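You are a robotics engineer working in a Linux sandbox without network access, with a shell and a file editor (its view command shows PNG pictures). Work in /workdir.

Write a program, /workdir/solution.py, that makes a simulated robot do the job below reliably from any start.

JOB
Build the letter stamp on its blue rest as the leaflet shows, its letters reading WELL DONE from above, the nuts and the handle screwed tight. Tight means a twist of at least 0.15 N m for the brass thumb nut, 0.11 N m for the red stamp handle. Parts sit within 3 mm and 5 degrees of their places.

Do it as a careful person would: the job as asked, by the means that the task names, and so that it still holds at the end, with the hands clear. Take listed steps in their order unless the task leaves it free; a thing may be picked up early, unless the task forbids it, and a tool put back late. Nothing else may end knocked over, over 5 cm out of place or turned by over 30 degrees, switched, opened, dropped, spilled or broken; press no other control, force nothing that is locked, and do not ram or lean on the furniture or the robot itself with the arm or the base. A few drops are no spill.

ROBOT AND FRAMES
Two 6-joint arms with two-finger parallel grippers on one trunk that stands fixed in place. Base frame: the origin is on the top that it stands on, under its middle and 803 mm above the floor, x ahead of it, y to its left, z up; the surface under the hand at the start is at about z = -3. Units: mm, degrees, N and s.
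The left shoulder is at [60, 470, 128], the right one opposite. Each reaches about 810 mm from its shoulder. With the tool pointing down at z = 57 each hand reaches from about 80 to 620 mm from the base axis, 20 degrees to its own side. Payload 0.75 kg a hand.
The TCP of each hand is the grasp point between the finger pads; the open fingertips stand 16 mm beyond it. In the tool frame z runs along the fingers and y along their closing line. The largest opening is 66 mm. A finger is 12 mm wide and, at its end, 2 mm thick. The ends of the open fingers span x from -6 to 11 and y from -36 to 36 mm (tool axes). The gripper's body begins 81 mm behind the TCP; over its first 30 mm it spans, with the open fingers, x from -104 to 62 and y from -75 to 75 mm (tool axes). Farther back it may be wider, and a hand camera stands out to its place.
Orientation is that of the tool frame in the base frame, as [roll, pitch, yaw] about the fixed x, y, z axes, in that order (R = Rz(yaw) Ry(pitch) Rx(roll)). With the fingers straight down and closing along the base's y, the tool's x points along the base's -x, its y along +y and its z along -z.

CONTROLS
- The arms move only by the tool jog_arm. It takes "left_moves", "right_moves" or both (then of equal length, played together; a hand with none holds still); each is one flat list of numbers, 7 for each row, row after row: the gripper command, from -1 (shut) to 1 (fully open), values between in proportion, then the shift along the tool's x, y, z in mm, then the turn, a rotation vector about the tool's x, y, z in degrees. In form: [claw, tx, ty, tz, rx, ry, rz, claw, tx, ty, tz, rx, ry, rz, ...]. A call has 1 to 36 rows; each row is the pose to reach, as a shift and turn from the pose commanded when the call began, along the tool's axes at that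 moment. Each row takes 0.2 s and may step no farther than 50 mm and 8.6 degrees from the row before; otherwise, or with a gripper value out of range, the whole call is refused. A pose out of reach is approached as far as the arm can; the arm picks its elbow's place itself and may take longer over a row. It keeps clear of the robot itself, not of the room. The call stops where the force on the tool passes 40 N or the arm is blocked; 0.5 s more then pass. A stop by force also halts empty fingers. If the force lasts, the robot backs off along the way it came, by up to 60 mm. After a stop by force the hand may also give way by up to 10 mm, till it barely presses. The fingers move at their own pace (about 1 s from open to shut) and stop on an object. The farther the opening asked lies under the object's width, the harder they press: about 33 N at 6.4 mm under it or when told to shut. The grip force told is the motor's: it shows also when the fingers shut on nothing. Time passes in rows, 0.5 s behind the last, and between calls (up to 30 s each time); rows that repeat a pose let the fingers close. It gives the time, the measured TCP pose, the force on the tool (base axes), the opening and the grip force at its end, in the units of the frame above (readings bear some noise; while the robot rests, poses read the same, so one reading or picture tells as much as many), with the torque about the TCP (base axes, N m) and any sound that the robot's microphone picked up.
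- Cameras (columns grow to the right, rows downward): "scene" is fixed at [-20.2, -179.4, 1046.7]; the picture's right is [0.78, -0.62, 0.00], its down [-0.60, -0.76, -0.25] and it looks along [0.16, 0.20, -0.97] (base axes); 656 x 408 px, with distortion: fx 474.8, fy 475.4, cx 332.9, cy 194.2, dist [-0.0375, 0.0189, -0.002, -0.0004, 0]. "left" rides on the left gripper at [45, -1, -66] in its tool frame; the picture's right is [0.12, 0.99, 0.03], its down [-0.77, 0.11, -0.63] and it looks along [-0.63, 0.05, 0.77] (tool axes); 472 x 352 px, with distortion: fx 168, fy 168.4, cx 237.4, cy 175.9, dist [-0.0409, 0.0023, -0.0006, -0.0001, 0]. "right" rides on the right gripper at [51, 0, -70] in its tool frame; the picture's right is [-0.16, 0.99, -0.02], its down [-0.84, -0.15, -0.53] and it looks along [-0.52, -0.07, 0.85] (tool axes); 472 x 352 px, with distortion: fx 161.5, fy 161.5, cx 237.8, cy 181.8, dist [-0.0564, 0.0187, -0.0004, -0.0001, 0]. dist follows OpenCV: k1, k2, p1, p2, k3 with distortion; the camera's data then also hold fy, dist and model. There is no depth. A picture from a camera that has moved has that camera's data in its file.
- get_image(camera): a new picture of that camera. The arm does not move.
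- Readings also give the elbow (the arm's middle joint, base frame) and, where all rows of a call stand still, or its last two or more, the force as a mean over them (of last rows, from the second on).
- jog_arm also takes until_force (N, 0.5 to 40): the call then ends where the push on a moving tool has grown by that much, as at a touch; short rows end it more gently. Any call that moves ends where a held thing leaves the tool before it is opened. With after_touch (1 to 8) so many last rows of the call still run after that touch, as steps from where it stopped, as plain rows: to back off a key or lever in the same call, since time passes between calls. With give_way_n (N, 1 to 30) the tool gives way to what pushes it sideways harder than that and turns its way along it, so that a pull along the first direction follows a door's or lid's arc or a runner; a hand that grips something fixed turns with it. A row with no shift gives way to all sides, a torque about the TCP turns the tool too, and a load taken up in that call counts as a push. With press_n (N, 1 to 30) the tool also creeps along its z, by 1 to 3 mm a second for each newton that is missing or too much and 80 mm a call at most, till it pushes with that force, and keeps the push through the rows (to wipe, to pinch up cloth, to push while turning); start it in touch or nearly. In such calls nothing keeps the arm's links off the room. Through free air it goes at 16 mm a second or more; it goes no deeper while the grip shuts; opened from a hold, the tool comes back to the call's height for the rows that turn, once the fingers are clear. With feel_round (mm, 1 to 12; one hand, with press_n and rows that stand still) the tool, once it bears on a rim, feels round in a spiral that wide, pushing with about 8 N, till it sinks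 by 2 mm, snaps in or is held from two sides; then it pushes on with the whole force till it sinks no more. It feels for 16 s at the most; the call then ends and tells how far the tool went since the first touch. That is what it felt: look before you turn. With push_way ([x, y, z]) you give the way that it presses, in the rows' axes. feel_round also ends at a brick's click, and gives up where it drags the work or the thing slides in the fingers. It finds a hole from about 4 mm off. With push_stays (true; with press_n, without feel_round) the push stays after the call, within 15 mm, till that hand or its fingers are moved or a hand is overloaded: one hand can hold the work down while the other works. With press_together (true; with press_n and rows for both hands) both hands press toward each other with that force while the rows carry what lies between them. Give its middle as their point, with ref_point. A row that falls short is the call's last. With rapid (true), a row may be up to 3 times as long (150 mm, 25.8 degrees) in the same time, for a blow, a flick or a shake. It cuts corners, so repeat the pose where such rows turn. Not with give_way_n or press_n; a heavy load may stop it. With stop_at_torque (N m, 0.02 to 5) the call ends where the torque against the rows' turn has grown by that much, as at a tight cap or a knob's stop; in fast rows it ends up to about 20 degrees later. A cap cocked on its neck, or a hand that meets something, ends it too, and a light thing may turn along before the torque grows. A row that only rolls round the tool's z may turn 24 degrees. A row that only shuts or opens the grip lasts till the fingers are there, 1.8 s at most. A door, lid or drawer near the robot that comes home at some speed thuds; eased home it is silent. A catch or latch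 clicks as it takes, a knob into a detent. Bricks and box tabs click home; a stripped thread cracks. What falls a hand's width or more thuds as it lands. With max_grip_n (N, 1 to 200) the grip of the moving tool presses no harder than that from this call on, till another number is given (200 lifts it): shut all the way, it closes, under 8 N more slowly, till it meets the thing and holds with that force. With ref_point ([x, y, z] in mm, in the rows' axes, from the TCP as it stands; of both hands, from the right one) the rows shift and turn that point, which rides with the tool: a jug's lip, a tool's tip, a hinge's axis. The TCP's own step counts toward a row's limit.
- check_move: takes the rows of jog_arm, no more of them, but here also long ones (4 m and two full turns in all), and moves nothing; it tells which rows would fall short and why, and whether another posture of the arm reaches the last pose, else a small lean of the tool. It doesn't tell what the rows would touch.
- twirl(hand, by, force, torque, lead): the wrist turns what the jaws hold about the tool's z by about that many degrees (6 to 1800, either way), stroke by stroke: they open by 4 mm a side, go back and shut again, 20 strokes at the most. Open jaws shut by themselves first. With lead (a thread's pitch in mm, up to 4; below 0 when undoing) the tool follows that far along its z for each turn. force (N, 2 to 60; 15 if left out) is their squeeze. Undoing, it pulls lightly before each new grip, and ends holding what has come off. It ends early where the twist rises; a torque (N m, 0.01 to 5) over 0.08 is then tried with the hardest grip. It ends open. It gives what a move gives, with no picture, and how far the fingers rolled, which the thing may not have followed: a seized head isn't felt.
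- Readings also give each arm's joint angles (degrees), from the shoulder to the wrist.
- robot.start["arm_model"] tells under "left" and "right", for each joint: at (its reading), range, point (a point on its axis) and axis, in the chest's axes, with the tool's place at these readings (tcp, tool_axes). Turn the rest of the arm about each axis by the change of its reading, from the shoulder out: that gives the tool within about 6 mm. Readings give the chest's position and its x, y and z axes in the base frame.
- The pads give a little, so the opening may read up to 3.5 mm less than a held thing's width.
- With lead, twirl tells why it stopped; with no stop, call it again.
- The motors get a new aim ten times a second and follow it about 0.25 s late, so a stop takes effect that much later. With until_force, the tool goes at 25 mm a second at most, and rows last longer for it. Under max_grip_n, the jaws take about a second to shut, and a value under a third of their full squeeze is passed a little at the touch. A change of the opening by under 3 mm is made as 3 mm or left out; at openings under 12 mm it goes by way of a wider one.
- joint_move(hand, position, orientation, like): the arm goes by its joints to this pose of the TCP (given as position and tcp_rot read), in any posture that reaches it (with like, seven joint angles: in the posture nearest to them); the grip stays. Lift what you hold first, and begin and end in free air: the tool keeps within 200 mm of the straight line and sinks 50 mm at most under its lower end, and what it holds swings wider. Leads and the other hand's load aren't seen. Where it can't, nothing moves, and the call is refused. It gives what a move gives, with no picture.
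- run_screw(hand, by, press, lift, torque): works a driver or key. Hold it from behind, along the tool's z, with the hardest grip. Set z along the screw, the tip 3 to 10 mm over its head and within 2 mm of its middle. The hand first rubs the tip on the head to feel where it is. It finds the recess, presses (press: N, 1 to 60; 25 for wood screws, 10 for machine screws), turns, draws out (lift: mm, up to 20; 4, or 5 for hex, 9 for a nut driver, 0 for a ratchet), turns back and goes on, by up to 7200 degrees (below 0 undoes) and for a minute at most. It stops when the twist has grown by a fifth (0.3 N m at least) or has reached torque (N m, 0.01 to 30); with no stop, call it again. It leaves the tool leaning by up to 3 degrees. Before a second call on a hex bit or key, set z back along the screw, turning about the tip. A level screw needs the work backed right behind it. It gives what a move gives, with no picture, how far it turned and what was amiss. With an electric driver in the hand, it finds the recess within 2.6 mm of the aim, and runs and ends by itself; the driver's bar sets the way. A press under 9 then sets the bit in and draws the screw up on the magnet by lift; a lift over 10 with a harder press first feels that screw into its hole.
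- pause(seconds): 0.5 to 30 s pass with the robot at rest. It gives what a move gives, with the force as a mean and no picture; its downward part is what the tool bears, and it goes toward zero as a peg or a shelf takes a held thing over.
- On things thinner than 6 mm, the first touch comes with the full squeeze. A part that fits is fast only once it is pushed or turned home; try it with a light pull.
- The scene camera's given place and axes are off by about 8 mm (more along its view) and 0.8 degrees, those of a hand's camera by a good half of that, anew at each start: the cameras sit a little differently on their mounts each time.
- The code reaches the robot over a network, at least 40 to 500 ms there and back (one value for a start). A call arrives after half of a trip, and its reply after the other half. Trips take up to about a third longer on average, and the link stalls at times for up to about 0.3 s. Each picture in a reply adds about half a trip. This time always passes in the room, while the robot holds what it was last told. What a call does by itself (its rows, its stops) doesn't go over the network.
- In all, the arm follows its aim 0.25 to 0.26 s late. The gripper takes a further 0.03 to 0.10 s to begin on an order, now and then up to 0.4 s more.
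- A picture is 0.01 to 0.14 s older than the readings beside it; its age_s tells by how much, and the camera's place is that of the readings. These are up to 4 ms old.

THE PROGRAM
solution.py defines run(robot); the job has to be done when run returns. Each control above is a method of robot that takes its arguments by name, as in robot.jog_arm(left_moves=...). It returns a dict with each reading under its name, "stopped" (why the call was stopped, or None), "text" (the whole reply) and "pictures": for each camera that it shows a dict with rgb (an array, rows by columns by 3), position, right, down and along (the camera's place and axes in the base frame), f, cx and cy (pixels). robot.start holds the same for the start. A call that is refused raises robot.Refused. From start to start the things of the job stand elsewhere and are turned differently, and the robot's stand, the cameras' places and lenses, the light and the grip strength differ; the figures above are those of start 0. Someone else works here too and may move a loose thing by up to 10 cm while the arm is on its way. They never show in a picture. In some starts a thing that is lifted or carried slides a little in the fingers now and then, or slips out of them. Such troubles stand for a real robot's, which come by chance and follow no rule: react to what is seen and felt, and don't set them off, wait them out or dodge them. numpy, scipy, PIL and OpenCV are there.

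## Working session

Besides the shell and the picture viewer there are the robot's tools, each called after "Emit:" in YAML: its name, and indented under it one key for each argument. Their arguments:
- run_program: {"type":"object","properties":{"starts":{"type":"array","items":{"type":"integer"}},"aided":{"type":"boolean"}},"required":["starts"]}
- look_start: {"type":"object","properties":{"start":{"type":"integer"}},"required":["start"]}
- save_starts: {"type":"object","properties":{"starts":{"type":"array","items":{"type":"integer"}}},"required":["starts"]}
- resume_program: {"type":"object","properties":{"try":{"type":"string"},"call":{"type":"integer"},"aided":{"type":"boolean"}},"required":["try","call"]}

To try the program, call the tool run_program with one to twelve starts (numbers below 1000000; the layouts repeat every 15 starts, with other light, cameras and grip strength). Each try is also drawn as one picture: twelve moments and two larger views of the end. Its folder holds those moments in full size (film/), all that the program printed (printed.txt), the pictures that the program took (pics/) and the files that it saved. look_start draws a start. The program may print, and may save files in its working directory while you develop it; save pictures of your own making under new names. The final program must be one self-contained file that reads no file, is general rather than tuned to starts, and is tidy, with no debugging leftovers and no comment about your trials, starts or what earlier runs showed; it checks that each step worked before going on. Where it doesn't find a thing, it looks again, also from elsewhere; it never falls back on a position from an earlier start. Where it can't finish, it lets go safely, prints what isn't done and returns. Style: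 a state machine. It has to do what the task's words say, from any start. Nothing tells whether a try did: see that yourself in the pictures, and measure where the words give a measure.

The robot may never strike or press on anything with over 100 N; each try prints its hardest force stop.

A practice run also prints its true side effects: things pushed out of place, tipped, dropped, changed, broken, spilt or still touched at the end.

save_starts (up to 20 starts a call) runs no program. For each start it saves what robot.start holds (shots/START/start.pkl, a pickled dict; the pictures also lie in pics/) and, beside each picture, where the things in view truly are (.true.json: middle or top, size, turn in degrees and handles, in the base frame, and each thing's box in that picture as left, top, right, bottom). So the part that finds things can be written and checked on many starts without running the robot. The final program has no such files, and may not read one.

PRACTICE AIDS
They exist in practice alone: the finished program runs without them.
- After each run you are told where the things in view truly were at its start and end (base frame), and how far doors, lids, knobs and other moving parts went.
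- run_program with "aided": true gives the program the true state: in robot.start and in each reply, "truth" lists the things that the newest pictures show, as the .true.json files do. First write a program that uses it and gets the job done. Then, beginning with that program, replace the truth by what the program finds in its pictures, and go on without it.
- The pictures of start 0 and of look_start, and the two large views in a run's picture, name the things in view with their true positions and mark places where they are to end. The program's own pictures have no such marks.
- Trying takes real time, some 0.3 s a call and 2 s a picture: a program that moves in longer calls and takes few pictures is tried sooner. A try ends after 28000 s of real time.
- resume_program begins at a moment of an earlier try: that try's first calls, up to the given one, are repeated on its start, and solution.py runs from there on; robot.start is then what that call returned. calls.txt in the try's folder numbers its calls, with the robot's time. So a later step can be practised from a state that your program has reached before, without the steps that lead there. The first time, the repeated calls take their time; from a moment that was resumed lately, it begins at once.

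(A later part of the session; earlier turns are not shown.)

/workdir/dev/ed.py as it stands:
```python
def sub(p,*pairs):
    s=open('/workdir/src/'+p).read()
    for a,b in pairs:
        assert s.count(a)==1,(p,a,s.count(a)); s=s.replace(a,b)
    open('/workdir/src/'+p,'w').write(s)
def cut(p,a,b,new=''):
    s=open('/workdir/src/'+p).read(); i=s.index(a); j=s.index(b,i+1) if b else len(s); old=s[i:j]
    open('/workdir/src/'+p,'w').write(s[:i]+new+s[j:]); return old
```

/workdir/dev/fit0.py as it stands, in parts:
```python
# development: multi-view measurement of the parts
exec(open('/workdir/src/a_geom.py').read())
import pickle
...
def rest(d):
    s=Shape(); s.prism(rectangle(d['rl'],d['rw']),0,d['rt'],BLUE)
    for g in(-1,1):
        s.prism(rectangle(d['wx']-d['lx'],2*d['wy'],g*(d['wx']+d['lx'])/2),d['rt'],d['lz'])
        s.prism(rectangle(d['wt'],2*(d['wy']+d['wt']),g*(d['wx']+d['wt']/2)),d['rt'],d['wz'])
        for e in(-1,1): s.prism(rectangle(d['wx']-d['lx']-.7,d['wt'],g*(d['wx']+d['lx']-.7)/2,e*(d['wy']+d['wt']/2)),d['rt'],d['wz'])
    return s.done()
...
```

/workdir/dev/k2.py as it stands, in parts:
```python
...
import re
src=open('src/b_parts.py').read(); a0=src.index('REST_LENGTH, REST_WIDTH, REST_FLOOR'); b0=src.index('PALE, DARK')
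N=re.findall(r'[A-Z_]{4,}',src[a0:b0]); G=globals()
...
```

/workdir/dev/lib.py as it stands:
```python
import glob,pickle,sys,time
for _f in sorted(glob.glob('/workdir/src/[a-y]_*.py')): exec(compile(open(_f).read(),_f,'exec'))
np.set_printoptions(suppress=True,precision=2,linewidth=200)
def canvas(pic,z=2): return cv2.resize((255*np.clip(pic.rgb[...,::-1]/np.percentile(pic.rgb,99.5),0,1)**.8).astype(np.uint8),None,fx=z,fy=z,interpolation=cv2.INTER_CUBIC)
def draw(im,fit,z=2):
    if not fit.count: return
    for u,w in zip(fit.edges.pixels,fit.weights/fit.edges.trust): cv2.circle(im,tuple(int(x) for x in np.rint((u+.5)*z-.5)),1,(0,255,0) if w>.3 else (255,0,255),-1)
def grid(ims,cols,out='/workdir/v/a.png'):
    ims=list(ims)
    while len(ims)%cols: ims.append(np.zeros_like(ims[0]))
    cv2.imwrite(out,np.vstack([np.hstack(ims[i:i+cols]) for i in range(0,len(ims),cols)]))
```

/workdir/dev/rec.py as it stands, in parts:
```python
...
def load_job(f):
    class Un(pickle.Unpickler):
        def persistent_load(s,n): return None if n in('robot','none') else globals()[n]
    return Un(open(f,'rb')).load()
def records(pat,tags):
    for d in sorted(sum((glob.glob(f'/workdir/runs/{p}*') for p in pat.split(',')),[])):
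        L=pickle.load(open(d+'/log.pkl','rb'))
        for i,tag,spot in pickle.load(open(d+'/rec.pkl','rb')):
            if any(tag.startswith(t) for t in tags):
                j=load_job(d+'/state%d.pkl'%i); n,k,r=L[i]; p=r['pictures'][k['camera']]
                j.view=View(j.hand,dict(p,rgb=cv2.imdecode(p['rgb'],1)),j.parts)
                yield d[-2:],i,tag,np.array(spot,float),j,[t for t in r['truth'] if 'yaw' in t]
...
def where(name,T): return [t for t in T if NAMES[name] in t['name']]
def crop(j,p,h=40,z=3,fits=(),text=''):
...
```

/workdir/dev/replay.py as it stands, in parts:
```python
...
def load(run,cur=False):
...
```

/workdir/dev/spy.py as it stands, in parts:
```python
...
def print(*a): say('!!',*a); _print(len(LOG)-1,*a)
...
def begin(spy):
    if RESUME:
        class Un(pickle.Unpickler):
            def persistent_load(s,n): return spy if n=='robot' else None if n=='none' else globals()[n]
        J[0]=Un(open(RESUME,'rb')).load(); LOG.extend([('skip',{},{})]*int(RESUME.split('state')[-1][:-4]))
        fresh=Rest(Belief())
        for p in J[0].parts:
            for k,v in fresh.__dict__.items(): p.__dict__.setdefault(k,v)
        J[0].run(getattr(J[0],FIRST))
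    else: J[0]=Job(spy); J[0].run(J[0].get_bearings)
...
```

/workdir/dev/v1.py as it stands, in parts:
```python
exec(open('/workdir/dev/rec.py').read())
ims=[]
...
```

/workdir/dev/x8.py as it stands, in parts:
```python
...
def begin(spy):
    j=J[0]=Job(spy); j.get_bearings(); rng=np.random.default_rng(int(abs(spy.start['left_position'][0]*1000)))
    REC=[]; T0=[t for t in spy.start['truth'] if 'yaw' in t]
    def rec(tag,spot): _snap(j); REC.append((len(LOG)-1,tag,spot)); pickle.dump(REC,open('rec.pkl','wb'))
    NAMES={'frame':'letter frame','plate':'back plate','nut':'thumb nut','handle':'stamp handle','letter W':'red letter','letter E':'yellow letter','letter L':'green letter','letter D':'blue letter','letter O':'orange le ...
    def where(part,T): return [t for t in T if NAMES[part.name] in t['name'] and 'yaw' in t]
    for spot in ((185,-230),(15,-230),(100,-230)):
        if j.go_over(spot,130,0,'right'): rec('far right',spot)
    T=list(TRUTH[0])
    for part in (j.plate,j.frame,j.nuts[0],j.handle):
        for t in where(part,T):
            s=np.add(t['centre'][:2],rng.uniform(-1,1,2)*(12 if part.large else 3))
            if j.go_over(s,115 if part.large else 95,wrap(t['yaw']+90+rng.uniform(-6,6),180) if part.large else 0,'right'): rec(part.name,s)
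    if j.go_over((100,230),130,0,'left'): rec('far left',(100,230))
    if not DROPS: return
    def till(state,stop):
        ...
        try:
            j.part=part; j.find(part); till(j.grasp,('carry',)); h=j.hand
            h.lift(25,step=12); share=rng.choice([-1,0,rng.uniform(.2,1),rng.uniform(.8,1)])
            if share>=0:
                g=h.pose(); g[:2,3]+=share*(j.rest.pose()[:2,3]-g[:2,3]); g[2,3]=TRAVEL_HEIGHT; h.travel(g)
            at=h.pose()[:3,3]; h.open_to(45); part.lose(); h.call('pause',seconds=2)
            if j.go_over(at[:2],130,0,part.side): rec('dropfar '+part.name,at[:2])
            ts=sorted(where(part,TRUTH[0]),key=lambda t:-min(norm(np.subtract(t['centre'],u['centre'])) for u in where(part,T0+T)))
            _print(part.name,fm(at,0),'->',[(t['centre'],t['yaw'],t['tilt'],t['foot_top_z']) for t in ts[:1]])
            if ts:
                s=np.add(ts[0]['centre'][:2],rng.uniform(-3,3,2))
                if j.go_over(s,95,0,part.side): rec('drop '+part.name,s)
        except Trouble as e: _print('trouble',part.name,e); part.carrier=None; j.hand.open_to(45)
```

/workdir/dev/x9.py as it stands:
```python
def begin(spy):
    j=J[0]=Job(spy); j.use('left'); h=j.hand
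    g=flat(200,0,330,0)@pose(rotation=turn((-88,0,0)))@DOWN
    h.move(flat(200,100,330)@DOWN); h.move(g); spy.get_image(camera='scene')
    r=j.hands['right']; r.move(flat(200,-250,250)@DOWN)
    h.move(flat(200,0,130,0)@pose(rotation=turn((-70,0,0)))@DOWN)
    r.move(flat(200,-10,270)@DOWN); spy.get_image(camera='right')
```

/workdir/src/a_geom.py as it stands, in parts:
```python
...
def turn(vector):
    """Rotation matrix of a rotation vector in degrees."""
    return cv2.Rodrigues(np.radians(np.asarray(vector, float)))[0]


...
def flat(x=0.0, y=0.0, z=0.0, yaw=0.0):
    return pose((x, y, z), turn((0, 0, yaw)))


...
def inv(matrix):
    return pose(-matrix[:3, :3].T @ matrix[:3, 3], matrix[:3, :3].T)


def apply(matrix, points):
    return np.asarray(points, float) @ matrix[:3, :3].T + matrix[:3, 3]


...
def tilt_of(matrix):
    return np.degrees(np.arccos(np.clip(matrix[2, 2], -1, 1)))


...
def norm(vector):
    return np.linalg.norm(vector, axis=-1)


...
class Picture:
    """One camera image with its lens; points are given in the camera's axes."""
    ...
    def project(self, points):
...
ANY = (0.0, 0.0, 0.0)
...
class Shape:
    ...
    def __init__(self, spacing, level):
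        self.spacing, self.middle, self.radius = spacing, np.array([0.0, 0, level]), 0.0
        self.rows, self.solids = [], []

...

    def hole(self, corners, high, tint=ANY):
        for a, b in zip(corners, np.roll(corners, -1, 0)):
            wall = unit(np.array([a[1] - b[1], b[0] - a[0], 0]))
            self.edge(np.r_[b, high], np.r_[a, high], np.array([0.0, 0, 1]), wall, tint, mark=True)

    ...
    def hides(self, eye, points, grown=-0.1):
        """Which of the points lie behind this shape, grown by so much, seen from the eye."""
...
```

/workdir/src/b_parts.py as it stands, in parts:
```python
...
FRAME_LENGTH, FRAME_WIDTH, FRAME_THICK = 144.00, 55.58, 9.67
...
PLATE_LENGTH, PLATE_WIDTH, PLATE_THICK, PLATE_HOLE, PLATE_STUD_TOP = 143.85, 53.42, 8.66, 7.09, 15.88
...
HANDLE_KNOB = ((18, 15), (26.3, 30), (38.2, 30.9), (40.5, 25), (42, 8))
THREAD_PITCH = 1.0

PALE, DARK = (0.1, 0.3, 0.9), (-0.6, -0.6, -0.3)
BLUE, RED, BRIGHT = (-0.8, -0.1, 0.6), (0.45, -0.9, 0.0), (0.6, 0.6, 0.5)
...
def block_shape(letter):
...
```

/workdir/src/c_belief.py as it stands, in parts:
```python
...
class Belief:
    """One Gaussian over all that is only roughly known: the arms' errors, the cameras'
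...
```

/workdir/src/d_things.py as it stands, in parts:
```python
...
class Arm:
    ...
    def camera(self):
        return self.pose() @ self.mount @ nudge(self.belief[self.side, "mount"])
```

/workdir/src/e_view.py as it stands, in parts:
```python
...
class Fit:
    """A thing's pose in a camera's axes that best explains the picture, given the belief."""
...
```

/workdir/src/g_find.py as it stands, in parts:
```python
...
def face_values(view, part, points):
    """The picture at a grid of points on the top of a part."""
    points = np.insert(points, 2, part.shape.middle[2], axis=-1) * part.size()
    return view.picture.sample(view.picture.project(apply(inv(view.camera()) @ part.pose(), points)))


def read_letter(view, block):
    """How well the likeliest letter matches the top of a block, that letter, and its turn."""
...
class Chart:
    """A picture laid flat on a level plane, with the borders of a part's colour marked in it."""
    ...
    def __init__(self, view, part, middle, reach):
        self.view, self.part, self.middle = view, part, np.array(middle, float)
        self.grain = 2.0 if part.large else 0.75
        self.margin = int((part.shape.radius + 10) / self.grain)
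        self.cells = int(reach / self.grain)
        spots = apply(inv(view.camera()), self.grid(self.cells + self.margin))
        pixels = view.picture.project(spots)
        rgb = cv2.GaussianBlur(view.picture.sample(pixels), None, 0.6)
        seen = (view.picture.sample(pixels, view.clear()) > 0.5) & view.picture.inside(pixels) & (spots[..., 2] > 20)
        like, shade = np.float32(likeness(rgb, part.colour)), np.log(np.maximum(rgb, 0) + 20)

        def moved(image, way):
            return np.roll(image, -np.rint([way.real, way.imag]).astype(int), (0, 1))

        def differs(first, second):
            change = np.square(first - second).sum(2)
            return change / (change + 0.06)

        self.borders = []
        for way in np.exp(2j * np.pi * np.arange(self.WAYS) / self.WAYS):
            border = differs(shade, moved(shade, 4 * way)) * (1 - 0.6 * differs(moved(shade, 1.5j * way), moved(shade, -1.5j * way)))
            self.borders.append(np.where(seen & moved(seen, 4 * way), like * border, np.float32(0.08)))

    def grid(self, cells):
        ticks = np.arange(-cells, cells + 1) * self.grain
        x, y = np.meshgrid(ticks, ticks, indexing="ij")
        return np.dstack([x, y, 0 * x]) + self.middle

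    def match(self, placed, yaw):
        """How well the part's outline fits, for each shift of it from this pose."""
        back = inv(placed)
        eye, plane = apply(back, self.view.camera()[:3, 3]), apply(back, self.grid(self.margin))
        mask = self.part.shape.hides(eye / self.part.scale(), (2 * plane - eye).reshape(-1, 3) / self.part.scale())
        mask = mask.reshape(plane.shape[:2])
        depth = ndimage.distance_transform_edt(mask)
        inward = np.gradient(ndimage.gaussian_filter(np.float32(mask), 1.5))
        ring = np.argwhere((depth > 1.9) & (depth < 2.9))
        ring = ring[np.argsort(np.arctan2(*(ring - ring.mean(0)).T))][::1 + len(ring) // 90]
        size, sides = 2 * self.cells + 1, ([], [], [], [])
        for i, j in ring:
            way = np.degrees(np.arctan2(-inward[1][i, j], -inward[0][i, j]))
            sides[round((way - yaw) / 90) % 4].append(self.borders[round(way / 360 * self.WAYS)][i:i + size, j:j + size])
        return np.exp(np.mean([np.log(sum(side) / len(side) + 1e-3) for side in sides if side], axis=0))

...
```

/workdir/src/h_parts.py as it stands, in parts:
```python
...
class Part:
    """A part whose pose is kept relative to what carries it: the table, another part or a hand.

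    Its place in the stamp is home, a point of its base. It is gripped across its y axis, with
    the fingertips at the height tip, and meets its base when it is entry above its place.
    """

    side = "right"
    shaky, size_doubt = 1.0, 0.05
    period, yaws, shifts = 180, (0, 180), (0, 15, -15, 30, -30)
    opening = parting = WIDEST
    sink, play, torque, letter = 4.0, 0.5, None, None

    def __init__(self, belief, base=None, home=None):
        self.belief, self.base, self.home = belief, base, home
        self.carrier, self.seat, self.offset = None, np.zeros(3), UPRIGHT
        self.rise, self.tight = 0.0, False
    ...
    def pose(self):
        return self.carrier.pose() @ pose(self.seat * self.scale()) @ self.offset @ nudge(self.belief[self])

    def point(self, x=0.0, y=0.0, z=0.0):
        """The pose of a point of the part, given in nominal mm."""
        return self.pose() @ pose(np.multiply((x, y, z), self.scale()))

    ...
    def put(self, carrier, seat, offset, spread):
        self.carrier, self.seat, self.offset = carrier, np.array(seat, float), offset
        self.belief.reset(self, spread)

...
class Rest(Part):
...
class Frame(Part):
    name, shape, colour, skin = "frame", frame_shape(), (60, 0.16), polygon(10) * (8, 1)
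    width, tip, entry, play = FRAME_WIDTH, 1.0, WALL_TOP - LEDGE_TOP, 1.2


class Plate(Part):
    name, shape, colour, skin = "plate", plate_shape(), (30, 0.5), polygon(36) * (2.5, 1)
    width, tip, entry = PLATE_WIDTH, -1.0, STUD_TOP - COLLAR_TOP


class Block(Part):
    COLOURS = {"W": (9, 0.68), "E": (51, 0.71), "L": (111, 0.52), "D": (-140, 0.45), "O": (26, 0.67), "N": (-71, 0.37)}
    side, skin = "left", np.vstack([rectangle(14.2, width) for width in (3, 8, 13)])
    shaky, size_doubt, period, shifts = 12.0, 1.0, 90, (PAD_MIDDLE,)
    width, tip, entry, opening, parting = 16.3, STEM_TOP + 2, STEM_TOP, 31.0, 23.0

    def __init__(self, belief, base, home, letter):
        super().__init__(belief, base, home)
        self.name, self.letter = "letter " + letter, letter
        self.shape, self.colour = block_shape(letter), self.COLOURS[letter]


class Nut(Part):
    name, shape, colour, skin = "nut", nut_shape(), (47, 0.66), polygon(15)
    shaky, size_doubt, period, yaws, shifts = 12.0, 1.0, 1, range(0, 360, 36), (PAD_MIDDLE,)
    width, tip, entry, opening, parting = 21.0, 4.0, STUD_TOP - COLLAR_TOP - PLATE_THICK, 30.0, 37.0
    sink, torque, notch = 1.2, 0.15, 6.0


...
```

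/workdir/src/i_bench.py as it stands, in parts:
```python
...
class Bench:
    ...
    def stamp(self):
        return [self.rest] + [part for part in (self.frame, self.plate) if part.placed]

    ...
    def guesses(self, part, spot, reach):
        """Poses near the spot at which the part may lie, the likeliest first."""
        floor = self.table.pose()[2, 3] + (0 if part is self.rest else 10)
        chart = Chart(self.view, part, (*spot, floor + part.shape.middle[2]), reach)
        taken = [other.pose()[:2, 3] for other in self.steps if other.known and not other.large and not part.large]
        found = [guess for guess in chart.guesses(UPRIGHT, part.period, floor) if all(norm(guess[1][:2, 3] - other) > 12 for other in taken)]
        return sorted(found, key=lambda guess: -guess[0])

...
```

Emit:
run_program:
  starts: [23]
  aided: true

```text
start 23: the program ran to its end; ended at 27 s after 9 calls; force stops 0; side effects: none; picture: runs/026_start23/film.png
truly, at the start (base frame, mm): blue stamp rest middle [190.0, 16.0, 4.0], turned -70.0 degrees; white letter frame middle [69.0, -238.0, 28.0], turned 105.0 degrees; red letter block middle [16.0, 183.0, 14.0], turned 85.0 degrees; yellow letter block middle [75.0, 327.0, 14.0], turned -6.0 degrees; green letter block middle [72.0, 290.0, 14.0], turned 177.0 degrees; green letter block middle [62.0, 179.0, 14.0], turned -10.0 degrees; blue letter block middle [69.0, 253.0, 14.0], turned 85.0 degrees; orange letter block middle [65.0, 216.0, 14.0], turned -179.0 degrees; purple letter block middle [29.0, 331.0, 14.0], turned -2.0 degrees; yellow letter block middle [23.0, 257.0, 14.0], turned -9.0 degrees; brown back plate middle [141.0, -213.0, 18.0], turned 107.0 degrees; brass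 thumb nut middle [-3.0, -200.0, 7.0], turned 52.0 degrees; brass thumb nut middle [36.0, -317.0, 7.0], turned -167.0 degrees; red stamp handle middle [12.0, -254.0, 21.0], turned -16.0 degrees; letter stamp leaflet middle [501.0, -6.0, 124.0], turned -88.0 degrees; desk lamp middle [471.0, 595.0, 221.0], turned -89.0 degrees
truly, at the end (base frame, mm): blue stamp rest middle [190.0, 16.0, 4.0], turned -70.0 degrees; white letter frame middle [69.0, -238.0, 28.0], turned 105.0 degrees; red letter block middle [16.0, 183.0, 14.0], turned 85.0 degrees; yellow letter block middle [75.0, 327.0, 14.0], turned -6.0 degrees; green letter block middle [72.0, 290.0, 14.0], turned 177.0 degrees; green letter block middle [62.0, 179.0, 14.0], turned -10.0 degrees; blue letter block middle [69.0, 253.0, 14.0], turned 85.0 degrees; orange letter block middle [65.0, 216.0, 14.0], turned -179.0 degrees; purple letter block middle [29.0, 331.0, 14.0], turned -2.0 degrees; yellow letter block middle [23.0, 257.0, 14.0], turned -9.0 degrees; brown back plate middle [141.0, -213.0, 18.0], turned 107.0 degrees; brass thumb nut middle [-3.0, -200.0, 7.0], turned 52.0 degrees; brass thumb nut middle [36.0, -317.0, 7.0], turned -167.0 degrees; red stamp handle middle [12.0, -254.0, 21.0], turned -16.0 degrees; stamp parts board middle [83.0, -234.0, 2.0], turned -75.0 degrees; pink letter block middle [19.0, 220.0, 14.0], turned -95.0 degrees
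calls 10 pics 2 (19 1) real 20 cpu 1
```

```bash
cd /workdir && cat > dev/v2.py <<'E'
exec(open('/workdir/dev/rec.py').read())
L=pickle.load(open('/workdir/runs/026_start23/log.pkl','rb')); ims=[]
for n,k,r in L:
    if n!='get_image': continue
    p=r['pictures'][k['camera']]; pic=Picture(dict(p,rgb=cv2.imdecode(p['rgb'],1)))
    q=[x[2] for x in L[:L.index((n,k,r))] if 'left_position' in x[2]][-1]
    T=pose(q['left_position'],Rotation.from_euler('xyz',q['left_tcp_rot'],degrees=True).as_matrix())
    z=4; im=canvas(pic,z); im=(255*(im/255.)**.6).astype(np.uint8)
    pr=lambda P:tuple(int(x) for x in (pic.project(apply(inv(pic.told)@T,P))+.5)*z)
    for x in range(-100,101,20):
        for w in range(-200,21,20): cv2.circle(im,pr((x,0,w)),3 if x==0 or w in(0,-100) else 1,(0,255,0),-1)
    cv2.putText(im,'+x',pr((105,0,0)),0,.6,(0,255,255),2)
    c=pr((0,0,-80)); im=np.pad(im,((400,400),(400,400),(0,0)))[c[1]:c[1]+800,c[0]:c[0]+800]; ims.append(im)
grid(ims,2)
E
OMP_NUM_THREADS=1 python dev/v2.py
```

```text
(no output)
```

View /workdir/v/a.png

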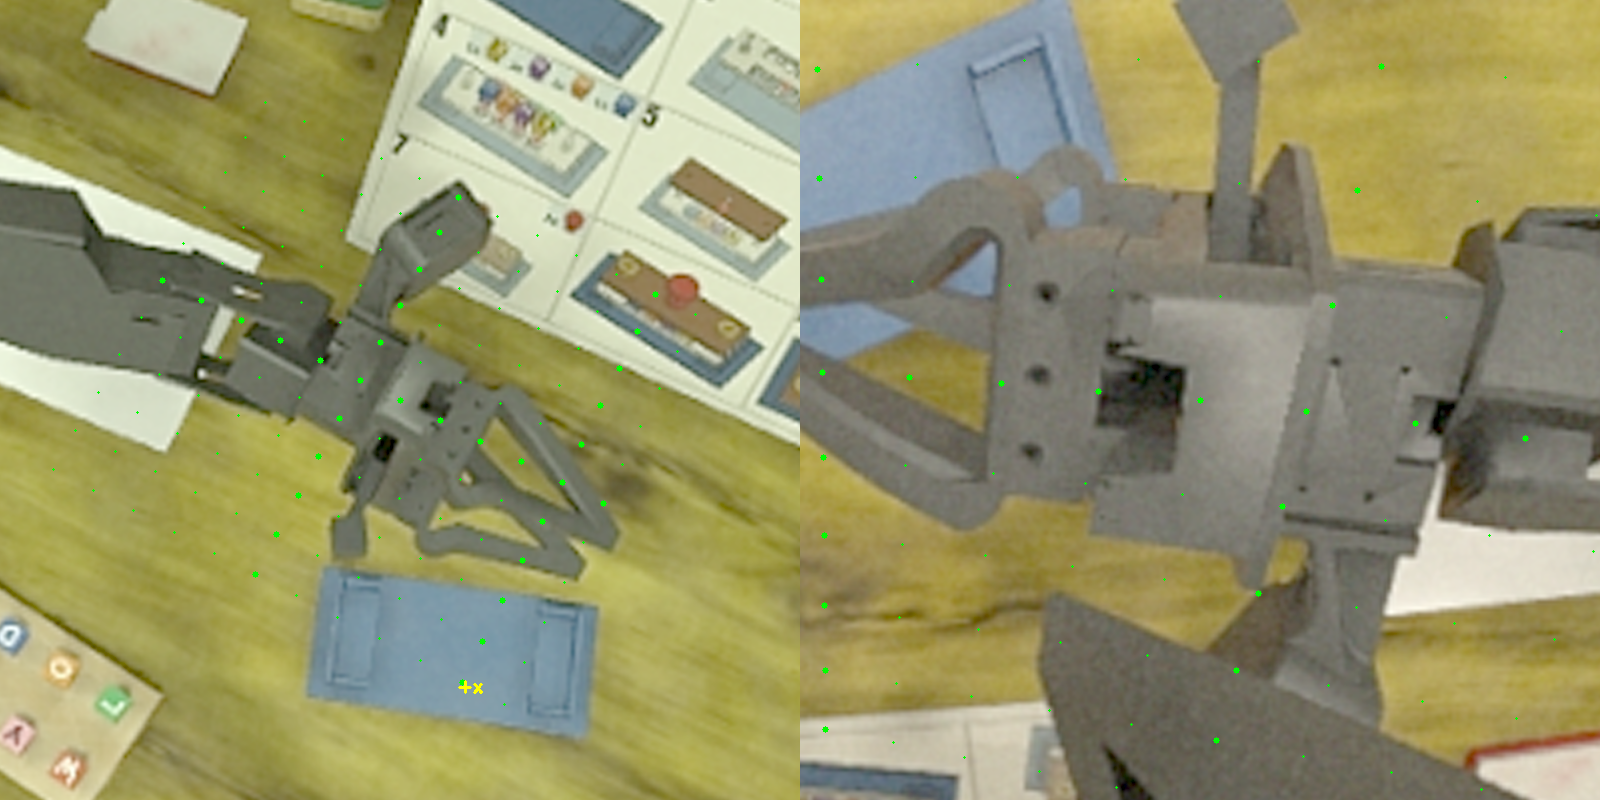

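```bash
cd /workdir && cp -r src /workdir/dev/src_024 && cat > dev/dump.py <<'E'
# dump.py run : replays a run and snapshots the job at each look of a search
import sys,pickle,glob
sys.path.insert(0,'/workdir/dev'); import replay
run=sys.argv[1]; g,L,R,go=replay.load(run); d=sorted(glob.glob(f'/workdir/runs/{run}*'))[0]; REC=[]
def f(j,part,spot,reach):
    i=len(g['LOG'])-1; g['Pk'](open(d+'/state%d.pkl'%i,'wb')).dump(j); REC.append((i,('far '+part.side) if reach>50 else part.name,spot))
g['wrapm'](g['Bench'],'guesses',None,f); go(); pickle.dump(REC,open(d+'/rec.pkl','wb')); print(len(REC),len(g['LOG']),len(L))
E
nproc; for s in 20 21 22; do OMP_NUM_THREADS=1 python dev/dump.py 024_start$s & done; wait
cat > dev/v3.py <<'E'
exec(open('/workdir/dev/rec.py').read())
import collections
C=collections.defaultdict(list)
for s,i,tag,spot,j,T in records('024,025',['far right']):
    if norm(spot-(100,-230))>1: continue
    for part in (j.plate,j.frame,j.nuts[0],j.handle):
        for t in where(part.name,T)[:1]:
            off=j.rest.pose()[:3,3]-np.r_[where('rest',T)[0]['centre'][:2],where('rest',T)[0]['foot_top_z'][0]] if where('rest',T) else 0
            part.put(j.table,(0,0,0),inv(j.table.pose())@flat(*(np.r_[t['centre'][:2],t['foot_top_z'][0]]+off),t['yaw']),np.ones(6))
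            rgb=np.median(face_values(j.view,part,part.skin[None]*.8)[0],0); c=rgb@np.exp(1j*np.radians([0,120,240]))/(rgb.max()+8)
            C[part.name].append((s,'%d/%.2f'%(np.degrees(np.angle(c)),abs(c))))
for n in C: print(n,dict(C[n]))
E
OMP_NUM_THREADS=1 python dev/v3.py; head -30 dev/f1.py
```

```text
2
33 549 549
71 477 712
69 664 664
plate {'20': '24/0.47', '21': '32/0.49', '22': '25/0.45', '23': '28/0.46', '24': '31/0.47', '25': '29/0.49', '26': '26/0.47'}
frame {'20': '39/0.17', '21': '65/0.18', '22': '52/0.15', '23': '49/0.18', '24': '59/0.14', '25': '58/0.22', '26': '48/0.11'}
nut {'20': '34/0.36', '21': '48/0.72', '22': '43/0.60', '23': '52/0.18', '24': '34/0.33', '25': '60/0.24', '26': '42/0.59'}
handle {'20': '34/0.36', '21': '6/0.72', '22': '21/0.40', '23': '37/0.40', '24': '34/0.36', '25': '53/0.28', '26': '0/0.66'}
exec(open('/workdir/dev/fit0.py').read())
import glob
D={}
for s in (1,2,3,4,5,6,7,8,9,12,13,14):
    L=pickle.load(open(f'runs/009_start{s}/log.pkl','rb')); V=views(f'runs/009_start{s}/log.pkl')
    for h in('right','left'):
        W=[v for v in V if v['h']==h]
        M=[six_of(inv(v['tool'])@v['pic'].told) for v in W]
        g=W[0]['pic'].rgb.mean(2)
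        print(s,h,len(W),W[0]['w'],W[1]['w'],np.mean(M,0),np.std(M,0),W[0]['pic'].focal, 'noise',np.median(abs(g-cv2.GaussianBlur(g,(0,0),1.5))).round(2))
```

```bash
cd /workdir && cat > dev/v4.py <<'E'
exec(open('/workdir/dev/rec.py').read())
import collections
C=collections.defaultdict(list); want=sys.argv[1].split(',')
for s,i,tag,spot,j,T in records('024,025',['far right']):
    if spot[1]>-200 or spot[0]>200: continue
    for p in j.steps: p.carrier=None
    for part in (j.plate,j.frame,j.nuts[0],j.handle):
        if part.name not in want: continue
        ts=[t for t in where(part.name,T) if -110<t['centre'][0]-spot[0]<70]
        if not ts: continue
        G=j.guesses(part,spot,130); ok=[min(norm(g[1][:2,3]-t['centre'][:2]) for t in ts)<13 for g in G]
        C[part.name].append('%s:%s/%.0f'%(s,'%.0f'%(100*G[ok.index(True)][0]) if any(ok) else '--',100*G[ok.index(False)][0]))
for n in C: print(n,*C[n])
E
export OMP_NUM_THREADS=1; python dev/v4.py plate,frame,nut,handle
python - <<'E'
exec(open('/workdir/dev/ed.py').read())
sub('a_geom',("self.rows, self.solids = [], []","self.rows, self.solids, self.holes = [], [], []"),
("    def hole(self, corners, high, tint=ANY):\n","    def hole(self, corners, high, tint=ANY):\n        self.holes.append(np.r_[corners.mean(0), high])\n"))
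sub('g_find',("        self.borders = []\n","""        grey = shade.mean(2)
        dip = ndimage.maximum_filter(ndimage.grey_closing(grey, 11) - grey, 3) ** 2
        self.pits = np.where(seen, dip / (dip + 0.1), np.float32(0.2))
        self.borders = []
"""),
("        return np.exp(np.mean([np.log(sum(side) / len(side) + 1e-3) for side in sides if side], axis=0))",
"""        score = np.mean([np.log(sum(side) / len(side) + 1e-3) for side in sides if side], axis=0)
        for hole in self.part.shape.holes:
            i, j = np.unravel_index(norm(plane - hole).argmin(), mask.shape)
            score += np.log(self.pits[i:i + size, j:j + size] + 0.2) / len(self.part.shape.holes) / 2
        return np.exp(score)"""))
sub('i_bench',("(0 if part is self.rest else 10)","part.shelf"))
sub('h_parts',('    side = "right"\n','    side, shelf = "right", 0.0\n'),
("    width, tip, entry, play = FRAME_WIDTH, 1.0,","    shelf, width, tip, entry, play = RUNNER_TOP, FRAME_WIDTH, 1.0,"),
("    width, tip, entry = PLATE_WIDTH,","    shelf, width, tip, entry = RUNNER_TOP, PLATE_WIDTH,"),
("    shaky, size_doubt, period, shifts = 12.0,","    shelf, shaky, size_doubt, period, shifts = BOARD_TOP, 12.0,"),
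("    sink, torque, notch = 1.2,","    shelf, sink, torque, notch = BOARD_TOP, 1.2,"))
sub('b_parts',("THREAD_PITCH = 1.0\n","THREAD_PITCH = 1.0\nBOARD_TOP, RUNNER_TOP = 8.3, 17.2\n"))
E
python dev/v4.py plate,frame,nut,handle
```

```text
plate 20:--/37 20:--/38 20:37/44 20:--/36 20:38/43 20:--/39 20:--/40 20:35/44 21:44/27 21:45/25 21:56/22 21:44/27 22:47/26 22:49/27 22:45/24 22:51/27 22:45/22 23:32/23 23:54/27 24:57/22 24:45/35 25:52/22 25:36/44 26:40/28
frame 20:58/42 20:55/41 20:47/36 20:31/24 20:57/29 20:55/40 20:47/37 20:47/35 20:58/44 20:45/35 21:71/53 21:69/52 21:--/41 21:71/52 22:76/50 22:63/39 22:76/49 22:63/41 22:64/41 22:75/49 22:73/47 22:63/42 23:47/33 23:45/35 24:--/28 24:48/37 24:63/42 25:44/39 25:30/30 26:22/27 26:52/33
nut 20:--/15 20:--/14 20:35/15 20:38/16 20:30/16 20:--/14 20:38/14 20:37/16 20:--/14 20:37/16 21:42/43 21:39/41 21:40/40 21:72/43 21:71/41 22:27/31 22:47/30 22:26/32 22:45/34 22:46/31 22:--/30 22:43/30 22:45/32 23:44/34 23:--/38 24:67/29 24:--/34 25:61/27 25:--/29 26:53/13 26:54/12
handle 20:--/9 20:--/9 20:74/13 20:19/8 20:70/15 20:--/9 20:71/13 20:72/13 20:--/9 20:70/13 21:28/8 21:25/8 21:28/8 21:65/12 21:66/13 22:12/8 22:71/10 22:10/9 22:68/12 22:68/11 22:9/8 22:71/8 22:68/11 23:64/8 23:--/8 24:70/8 24:--/8 25:50/10 25:--/8 26:62/16 26:34/17
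plate 20:--/37 20:--/38 20:37/44 20:--/36 20:38/43 20:--/39 20:--/40 20:35/44 21:44/27 21:45/25 21:56/22 21:44/27 22:47/26 22:49/27 22:45/24 22:51/27 22:45/22 23:32/23 23:54/27 24:57/22 24:45/35 25:52/22 25:36/44 26:40/28
frame 20:58/42 20:55/41 20:47/36 20:31/24 20:57/29 20:55/40 20:47/37 20:47/35 20:58/44 20:45/35 21:71/53 21:69/52 21:--/41 21:71/52 22:76/50 22:63/39 22:76/49 22:63/41 22:64/41 22:75/49 22:73/47 22:63/42 23:47/33 23:45/35 24:--/28 24:48/37 24:63/42 25:44/39 25:30/30 26:22/27 26:52/33
nut 20:--/15 20:--/14 20:35/15 20:38/16 20:30/16 20:--/14 20:38/14 20:37/16 20:--/14 20:37/16 21:42/43 21:39/41 21:40/40 21:72/43 21:71/41 22:27/31 22:47/30 22:26/32 22:45/34 22:46/31 22:--/30 22:43/30 22:45/32 23:44/34 23:--/38 24:67/29 24:--/34 25:61/27 25:--/29 26:53/13 26:54/12
handle 20:--/9 20:--/9 20:74/13 20:19/8 20:70/15 20:--/9 20:71/13 20:72/13 20:--/9 20:70/13 21:28/8 21:25/8 21:28/8 21:65/12 21:66/13 22:12/8 22:71/10 22:10/9 22:68/12 22:68/11 22:9/8 22:71/8 22:68/11 23:64/8 23:--/8 24:70/8 24:--/8 25:50/10 25:--/8 26:62/16 26:34/17Traceback (most recent call last):
  File "<stdin>", line 2, in <module>
  File "<string>", line 2, in sub
FileNotFoundError: [Errno 2] No such file or directory: '/workdir/src/a_geom'
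```

```bash
cd /workdir && cat dev/ed.py; sed -i 's/-110<t\[.centre.\]\[0\]-spot\[0\]<70/-45<t["centre"][0]-spot[0]<70/' dev/v4.py; export OMP_NUM_THREADS=1
python - <<'E'
exec(open('/workdir/dev/ed.py').read())
sub('a_geom.py',("self.rows, self.solids = [], []","self.rows, self.solids, self.holes = [], [], []"),
("    def hole(self, corners, high, tint=ANY):\n","    def hole(self, corners, high, tint=ANY):\n        self.holes.append(np.r_[corners.mean(0), high])\n"))
sub('g_find.py',("        self.borders = []\n","""        grey = shade.mean(2)
        dip = ndimage.maximum_filter(ndimage.grey_closing(grey, 11) - grey, 3) ** 2
        self.pits = np.where(seen, dip / (dip + 0.1), np.float32(0.2))
        self.borders = []
"""),
("        return np.exp(np.mean([np.log(sum(side) / len(side) + 1e-3) for side in sides if side], axis=0))",
"""        score = np.mean([np.log(sum(side) / len(side) + 1e-3) for side in sides if side], axis=0)
        for hole in self.part.shape.holes:
            i, j = np.unravel_index(norm(plane - hole).argmin(), mask.shape)
            score += np.log(self.pits[i:i + size, j:j + size] + 0.2) / len(self.part.shape.holes) / 2
        return np.exp(score)"""))
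sub('i_bench.py',("(0 if part is self.rest else 10)","part.shelf"))
sub('h_parts.py',('    side = "right"\n','    side, shelf = "right", 0.0\n'),
("    width, tip, entry, play = FRAME_WIDTH, 1.0,","    shelf, width, tip, entry, play = RUNNER_TOP, FRAME_WIDTH, 1.0,"),
("    width, tip, entry = PLATE_WIDTH,","    shelf, width, tip, entry = RUNNER_TOP, PLATE_WIDTH,"),
("    shaky, size_doubt, period, shifts = 12.0,","    shelf, shaky, size_doubt, period, shifts = BOARD_TOP, 12.0,"),
("    sink, torque, notch = 1.2,","    shelf, sink, torque, notch = BOARD_TOP, 1.2,"))
sub('b_parts.py',("THREAD_PITCH = 1.0\n","THREAD_PITCH = 1.0\nBOARD_TOP, RUNNER_TOP = 8.3, 17.2\n"))
E
python dev/v4.py plate,frame,nut,handle
```

```text
def sub(p,*pairs):
    s=open('/workdir/src/'+p).read()
    for a,b in pairs:
        assert s.count(a)==1,(p,a,s.count(a)); s=s.replace(a,b)
    open('/workdir/src/'+p,'w').write(s)
def cut(p,a,b,new=''):
    s=open('/workdir/src/'+p).read(); i=s.index(a); j=s.index(b,i+1) if b else len(s); old=s[i:j]
    open('/workdir/src/'+p,'w').write(s[:i]+new+s[j:]); return old
plate 20:--/28 20:--/31 20:45/28 20:35/29 20:46/26 20:--/26 20:28/28 20:44/29 21:33/16 21:34/16 21:54/16 21:33/17 22:54/22 22:52/23 22:51/22 23:34/14 23:58/21 24:67/14 24:40/34 25:56/15 25:35/35 26:38/23
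frame 20:70/45 20:67/44 20:52/36 20:36/19 20:57/22 20:67/44 20:52/35 20:52/36 20:69/44 20:52/36 21:76/48 21:77/47 21:77/49 22:87/48 22:70/44 22:85/46 22:70/44 22:68/43 22:85/46 22:81/37 22:72/46 23:53/23 23:54/20 24:57/25 24:78/29 25:54/29 25:27/17 26:58/25
nut 20:37/11 20:33/11 20:39/10 20:39/11 20:38/11 21:72/19 21:71/19 22:50/19 22:50/18 22:50/17 22:47/16 22:48/19 23:45/27 24:71/22 25:63/19 26:54/8
handle 20:74/13 20:73/15 20:74/14 20:75/13 20:76/13 21:71/13 21:67/12 22:71/10 22:71/11 22:71/10 22:71/8 22:70/11 23:63/8 24:69/8 25:50/10 26:63/15
```

```bash
cd /workdir && cat > dev/v5.py <<'E'
exec(open('/workdir/dev/rec.py').read())
ims=[]
def floor_at(j,spot):
    z=j.table.pose()[2,3]+4
    for p in j.stamp():
        if p.shape.hides(np.array([0,0,1e4]),apply(inv(p.pose()),[[*spot,-20]]))[0]: z=p.point(*p.shape.middle)[2,3]
    return z
for s,i,tag,spot,j,T in records('025',['drop']):
    name=tag.split(' ',1)[1]; part=[p for p in j.steps if p.name==name][0]
    ts=where(name,T)
    if not ts: continue
    t=min(ts,key=lambda t:norm(t['centre'][:2]-spot))
    if 'far' in tag:
        G=j.guesses(part,spot,130); px=lambda p:j.view.picture.project(apply(inv(j.view.camera()),p))
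        print(s,name,t['tilt'],['%.2f%s'%(g[0],'*' if norm(px(apply(g[1],part.shape.middle/2))-px(t['centre']))<12 else '') for g in G[:3]],end=' '); continue
    t0=time.time(); top=part.shape.middle[2]; c=np.r_[spot,floor_at(j,spot)+.4*top]
    ch=Chart(j.view,part,c,20); H=[]
    for tilt in (0,22,45,67,90,112,135,180):
        for az in range(0,360 if tilt%180 else 90,20):
            for spin in range(0,part.period,45):
                P=flat(*c,az)@pose(rotation=turn((0,tilt,0)))@flat(z=-top/2,yaw=spin); sc=ch.match(P,az); k=np.unravel_index(sc.argmax(),sc.shape)
                H.append((sc.max(),flat(*np.subtract(k,ch.cells)*ch.grain)@P))
    H.sort(key=lambda h:-h[0]); t1=time.time(); F=[]
    for sc,P in H[:10]:
        part.put(j.table,(0,0,0),inv(j.table.pose())@P,(3,3,3,10,10,15))
        if part.letter and tilt_of(P)<70: part.put(j.table,(0,0,0),inv(j.table.pose())@P@flat(yaw=read_letter(j.view,part)[2]),(3,3,3,10,10,15))
        f=Fit(j.view,part); F.append((f.support,sc,f))
    F.sort(key=lambda f:-f[0]-f[1])
    print('| %.0f+%.0fs'%(t1-t0,time.time()-t1),*['%.2f/%.2f/%.0f'%(a,b,tilt_of(j.view.camera()@f.placed)) for a,b,f in F[:5]],'dz %.0f'%(apply(j.view.camera()@F[0][2].placed,part.shape.middle/2)[2]-t['centre'][2]))
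    ims.append(crop(j,t['centre'],30,4,[F[0][2]],'%s %s %d'%(s,name,t['tilt'])))
grid(ims,7)
E
OMP_NUM_THREADS=1 python dev/v5.py
```

```text
Traceback (most recent call last):
  File "/workdir/dev/v5.py", line 14, in <module>
    G=j.guesses(part,spot,130); px=lambda p:j.view.picture.project(apply(inv(j.view.camera()),p))
  File "/workdir/src/i_bench.py", line 117, in guesses
    found = [guess for guess in chart.guesses(UPRIGHT, part.period, floor) if all(norm(guess[1][:2, 3] - other) > 12 for other in taken)]
                                ~~~~~~~~~~~~~^^^^^^^^^^^^^^^^^^^^^^^^^^^^^
  File "/workdir/src/g_find.py", line 91, in guesses
    scores = np.array(list(map(self.match, poses, yaws)))
                      ~~~~^^^^^^^^^^^^^^^^^^^^^^^^^^^^^^
  File "/workdir/src/g_find.py", line 82, in match
    for hole in self.part.shape.holes:
                ^^^^^^^^^^^^^^^^^^^^^
AttributeError: 'Shape' object has no attribute 'holes'. Did you mean: 'hole'?
```

View /workdir/v/a.png

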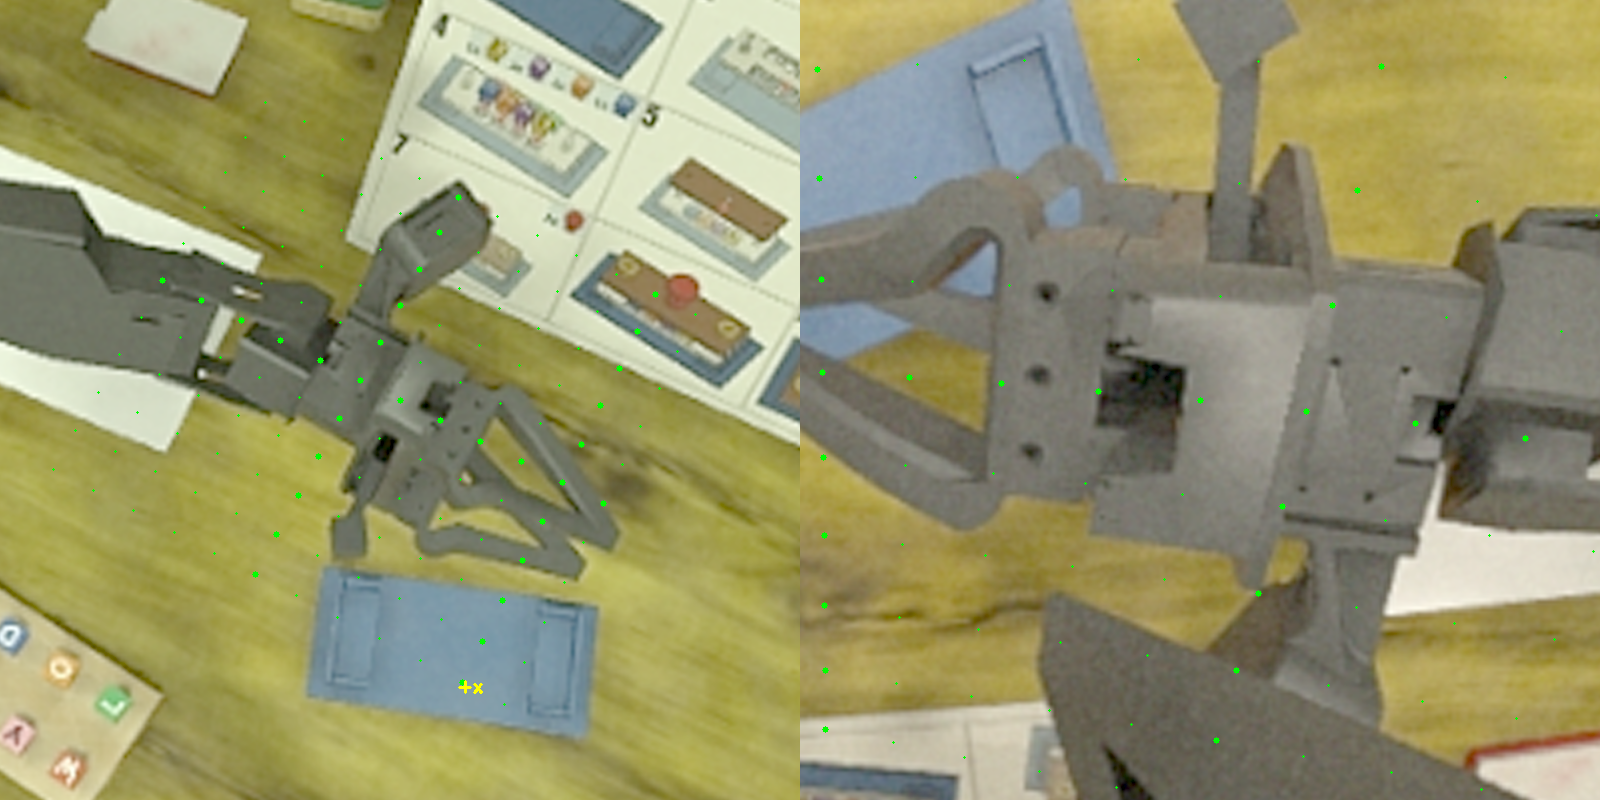

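```bash
cd /workdir && python - <<'E'
s=open('dev/rec.py').read()
s=s.replace("    return Un(open(f,'rb')).load()\n","    j=Un(open(f,'rb')).load()\n    for b in j.blocks: b.shape=block_shape(b.letter)\n    return j\n")
open('dev/rec.py','w').write(s)
s=open('dev/spy.py').read()
s=s.replace("        fresh=Rest(Belief())\n","        fresh=Rest(Belief())\n        for b in J[0].blocks: b.shape=block_shape(b.letter)\n")
open('dev/spy.py','w').write(s)
E
rm v/a.png; OMP_NUM_THREADS=1 python dev/v5.py
```

```text
23 letter D 44 ['0.33*', '0.08', '0.08'] | 1+1s 0.69/0.39/41 0.52/0.40/95 0.42/0.41/133 0.42/0.41/18 0.35/0.46/169 dz -4
23 letter O 0 ['0.54*', '0.11', '0.09'] | 1+1s 0.78/0.57/3 0.78/0.56/4 0.79/0.54/2 0.77/0.55/10 0.73/0.55/11 dz -0
23 letter W 44 ['0.50*', '0.40', '0.08'] | 1+1s 0.63/0.47/174 0.50/0.51/170 0.41/0.51/7 0.36/0.56/167 0.40/0.52/173 dz -2
23 nut 0 ['0.46*', '0.35', '0.29'] | 0+0s 0.75/0.48/177 0.76/0.47/3 0.75/0.48/177 0.66/0.49/15 0.66/0.48/13 dz 1
23 handle 0 ['0.67*', '0.08', '0.08'] | 3+0s 0.93/0.60/5 0.93/0.59/5 0.93/0.59/5 0.90/0.59/3 0.90/0.59/3 dz -3
24 letter N 44 ['0.46*', '0.08', '0.08'] | 1+1s 0.60/0.45/179 0.50/0.52/11 0.46/0.51/12 0.50/0.45/16 0.49/0.45/11 dz -11
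24 letter W 0 ['0.41*', '0.11*', '0.08'] | 1+1s 0.90/0.51/1 0.91/0.45/3 0.90/0.46/1 0.83/0.51/7 0.81/0.52/9 dz -2
24 letter O 0 ['0.64*', '0.27', '0.13'] | 1+1s 0.81/0.69/1 0.75/0.74/7 0.80/0.60/0 0.73/0.66/14 0.75/0.62/4 dz -3
24 nut 0 ['0.69*', '0.65', '0.21'] | 0+0s 0.85/0.78/171 0.84/0.77/178 0.84/0.77/179 0.78/0.77/0 0.78/0.77/12 dz 4
24 handle 97 ['0.24', '0.11', '0.11'] | 3+0s 0.67/0.56/105 0.70/0.46/91 0.68/0.39/84 0.66/0.41/105 0.65/0.36/78 dz -4
25 letter W 0 ['0.48*', '0.13', '0.11*'] | 1+1s 0.89/0.53/1 0.84/0.49/3 0.86/0.46/1 0.86/0.44/1 0.83/0.43/5 dz 1
25 letter N 111 ['0.49*', '0.08', '0.08'] | 1+1s 0.42/0.52/169 0.42/0.52/170 0.42/0.49/24 0.31/0.54/27 0.33/0.50/22 dz 6
25 letter O 0 ['0.53*', '0.19', '0.17'] | 1+1s 0.82/0.56/0 0.82/0.50/1 0.78/0.53/2 0.80/0.50/1 0.80/0.49/2 dz 0
25 nut 0 ['0.62*', '0.44', '0.23'] | 0+0s 0.77/0.67/176 0.74/0.66/2 0.70/0.68/171 0.69/0.68/3 0.69/0.67/3 dz 4
26 letter W 90 ['0.21', '0.19', '0.16'] | 1+1s 0.61/0.34/161 0.60/0.33/169 0.48/0.33/21 0.42/0.35/22 0.40/0.34/18 dz -7
26 letter O 111 ['0.50*', '0.24', '0.22'] | 1+1s 0.41/0.47/25 0.40/0.45/23 0.39/0.46/173 0.37/0.46/8 0.36/0.47/31 dz 7
26 letter N 0 ['0.48*', '0.09', '0.08'] | 1+1s 0.80/0.60/15 0.79/0.54/1 0.79/0.52/1 0.79/0.51/14 0.81/0.48/12 dz -3
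26 nut 21 ['0.70*', '0.09', '0.06'] | 0+0s 0.93/0.63/7 0.94/0.61/13 0.94/0.60/16 0.92/0.62/15 0.93/0.60/11 dz 0
26 handle 79 ['0.31*', '0.14', '0.13'] | 3+0s 0.60/0.38/76 0.59/0.39/77 0.59/0.36/77 0.46/0.38/110 0.44/0.35/113 dz -3
```

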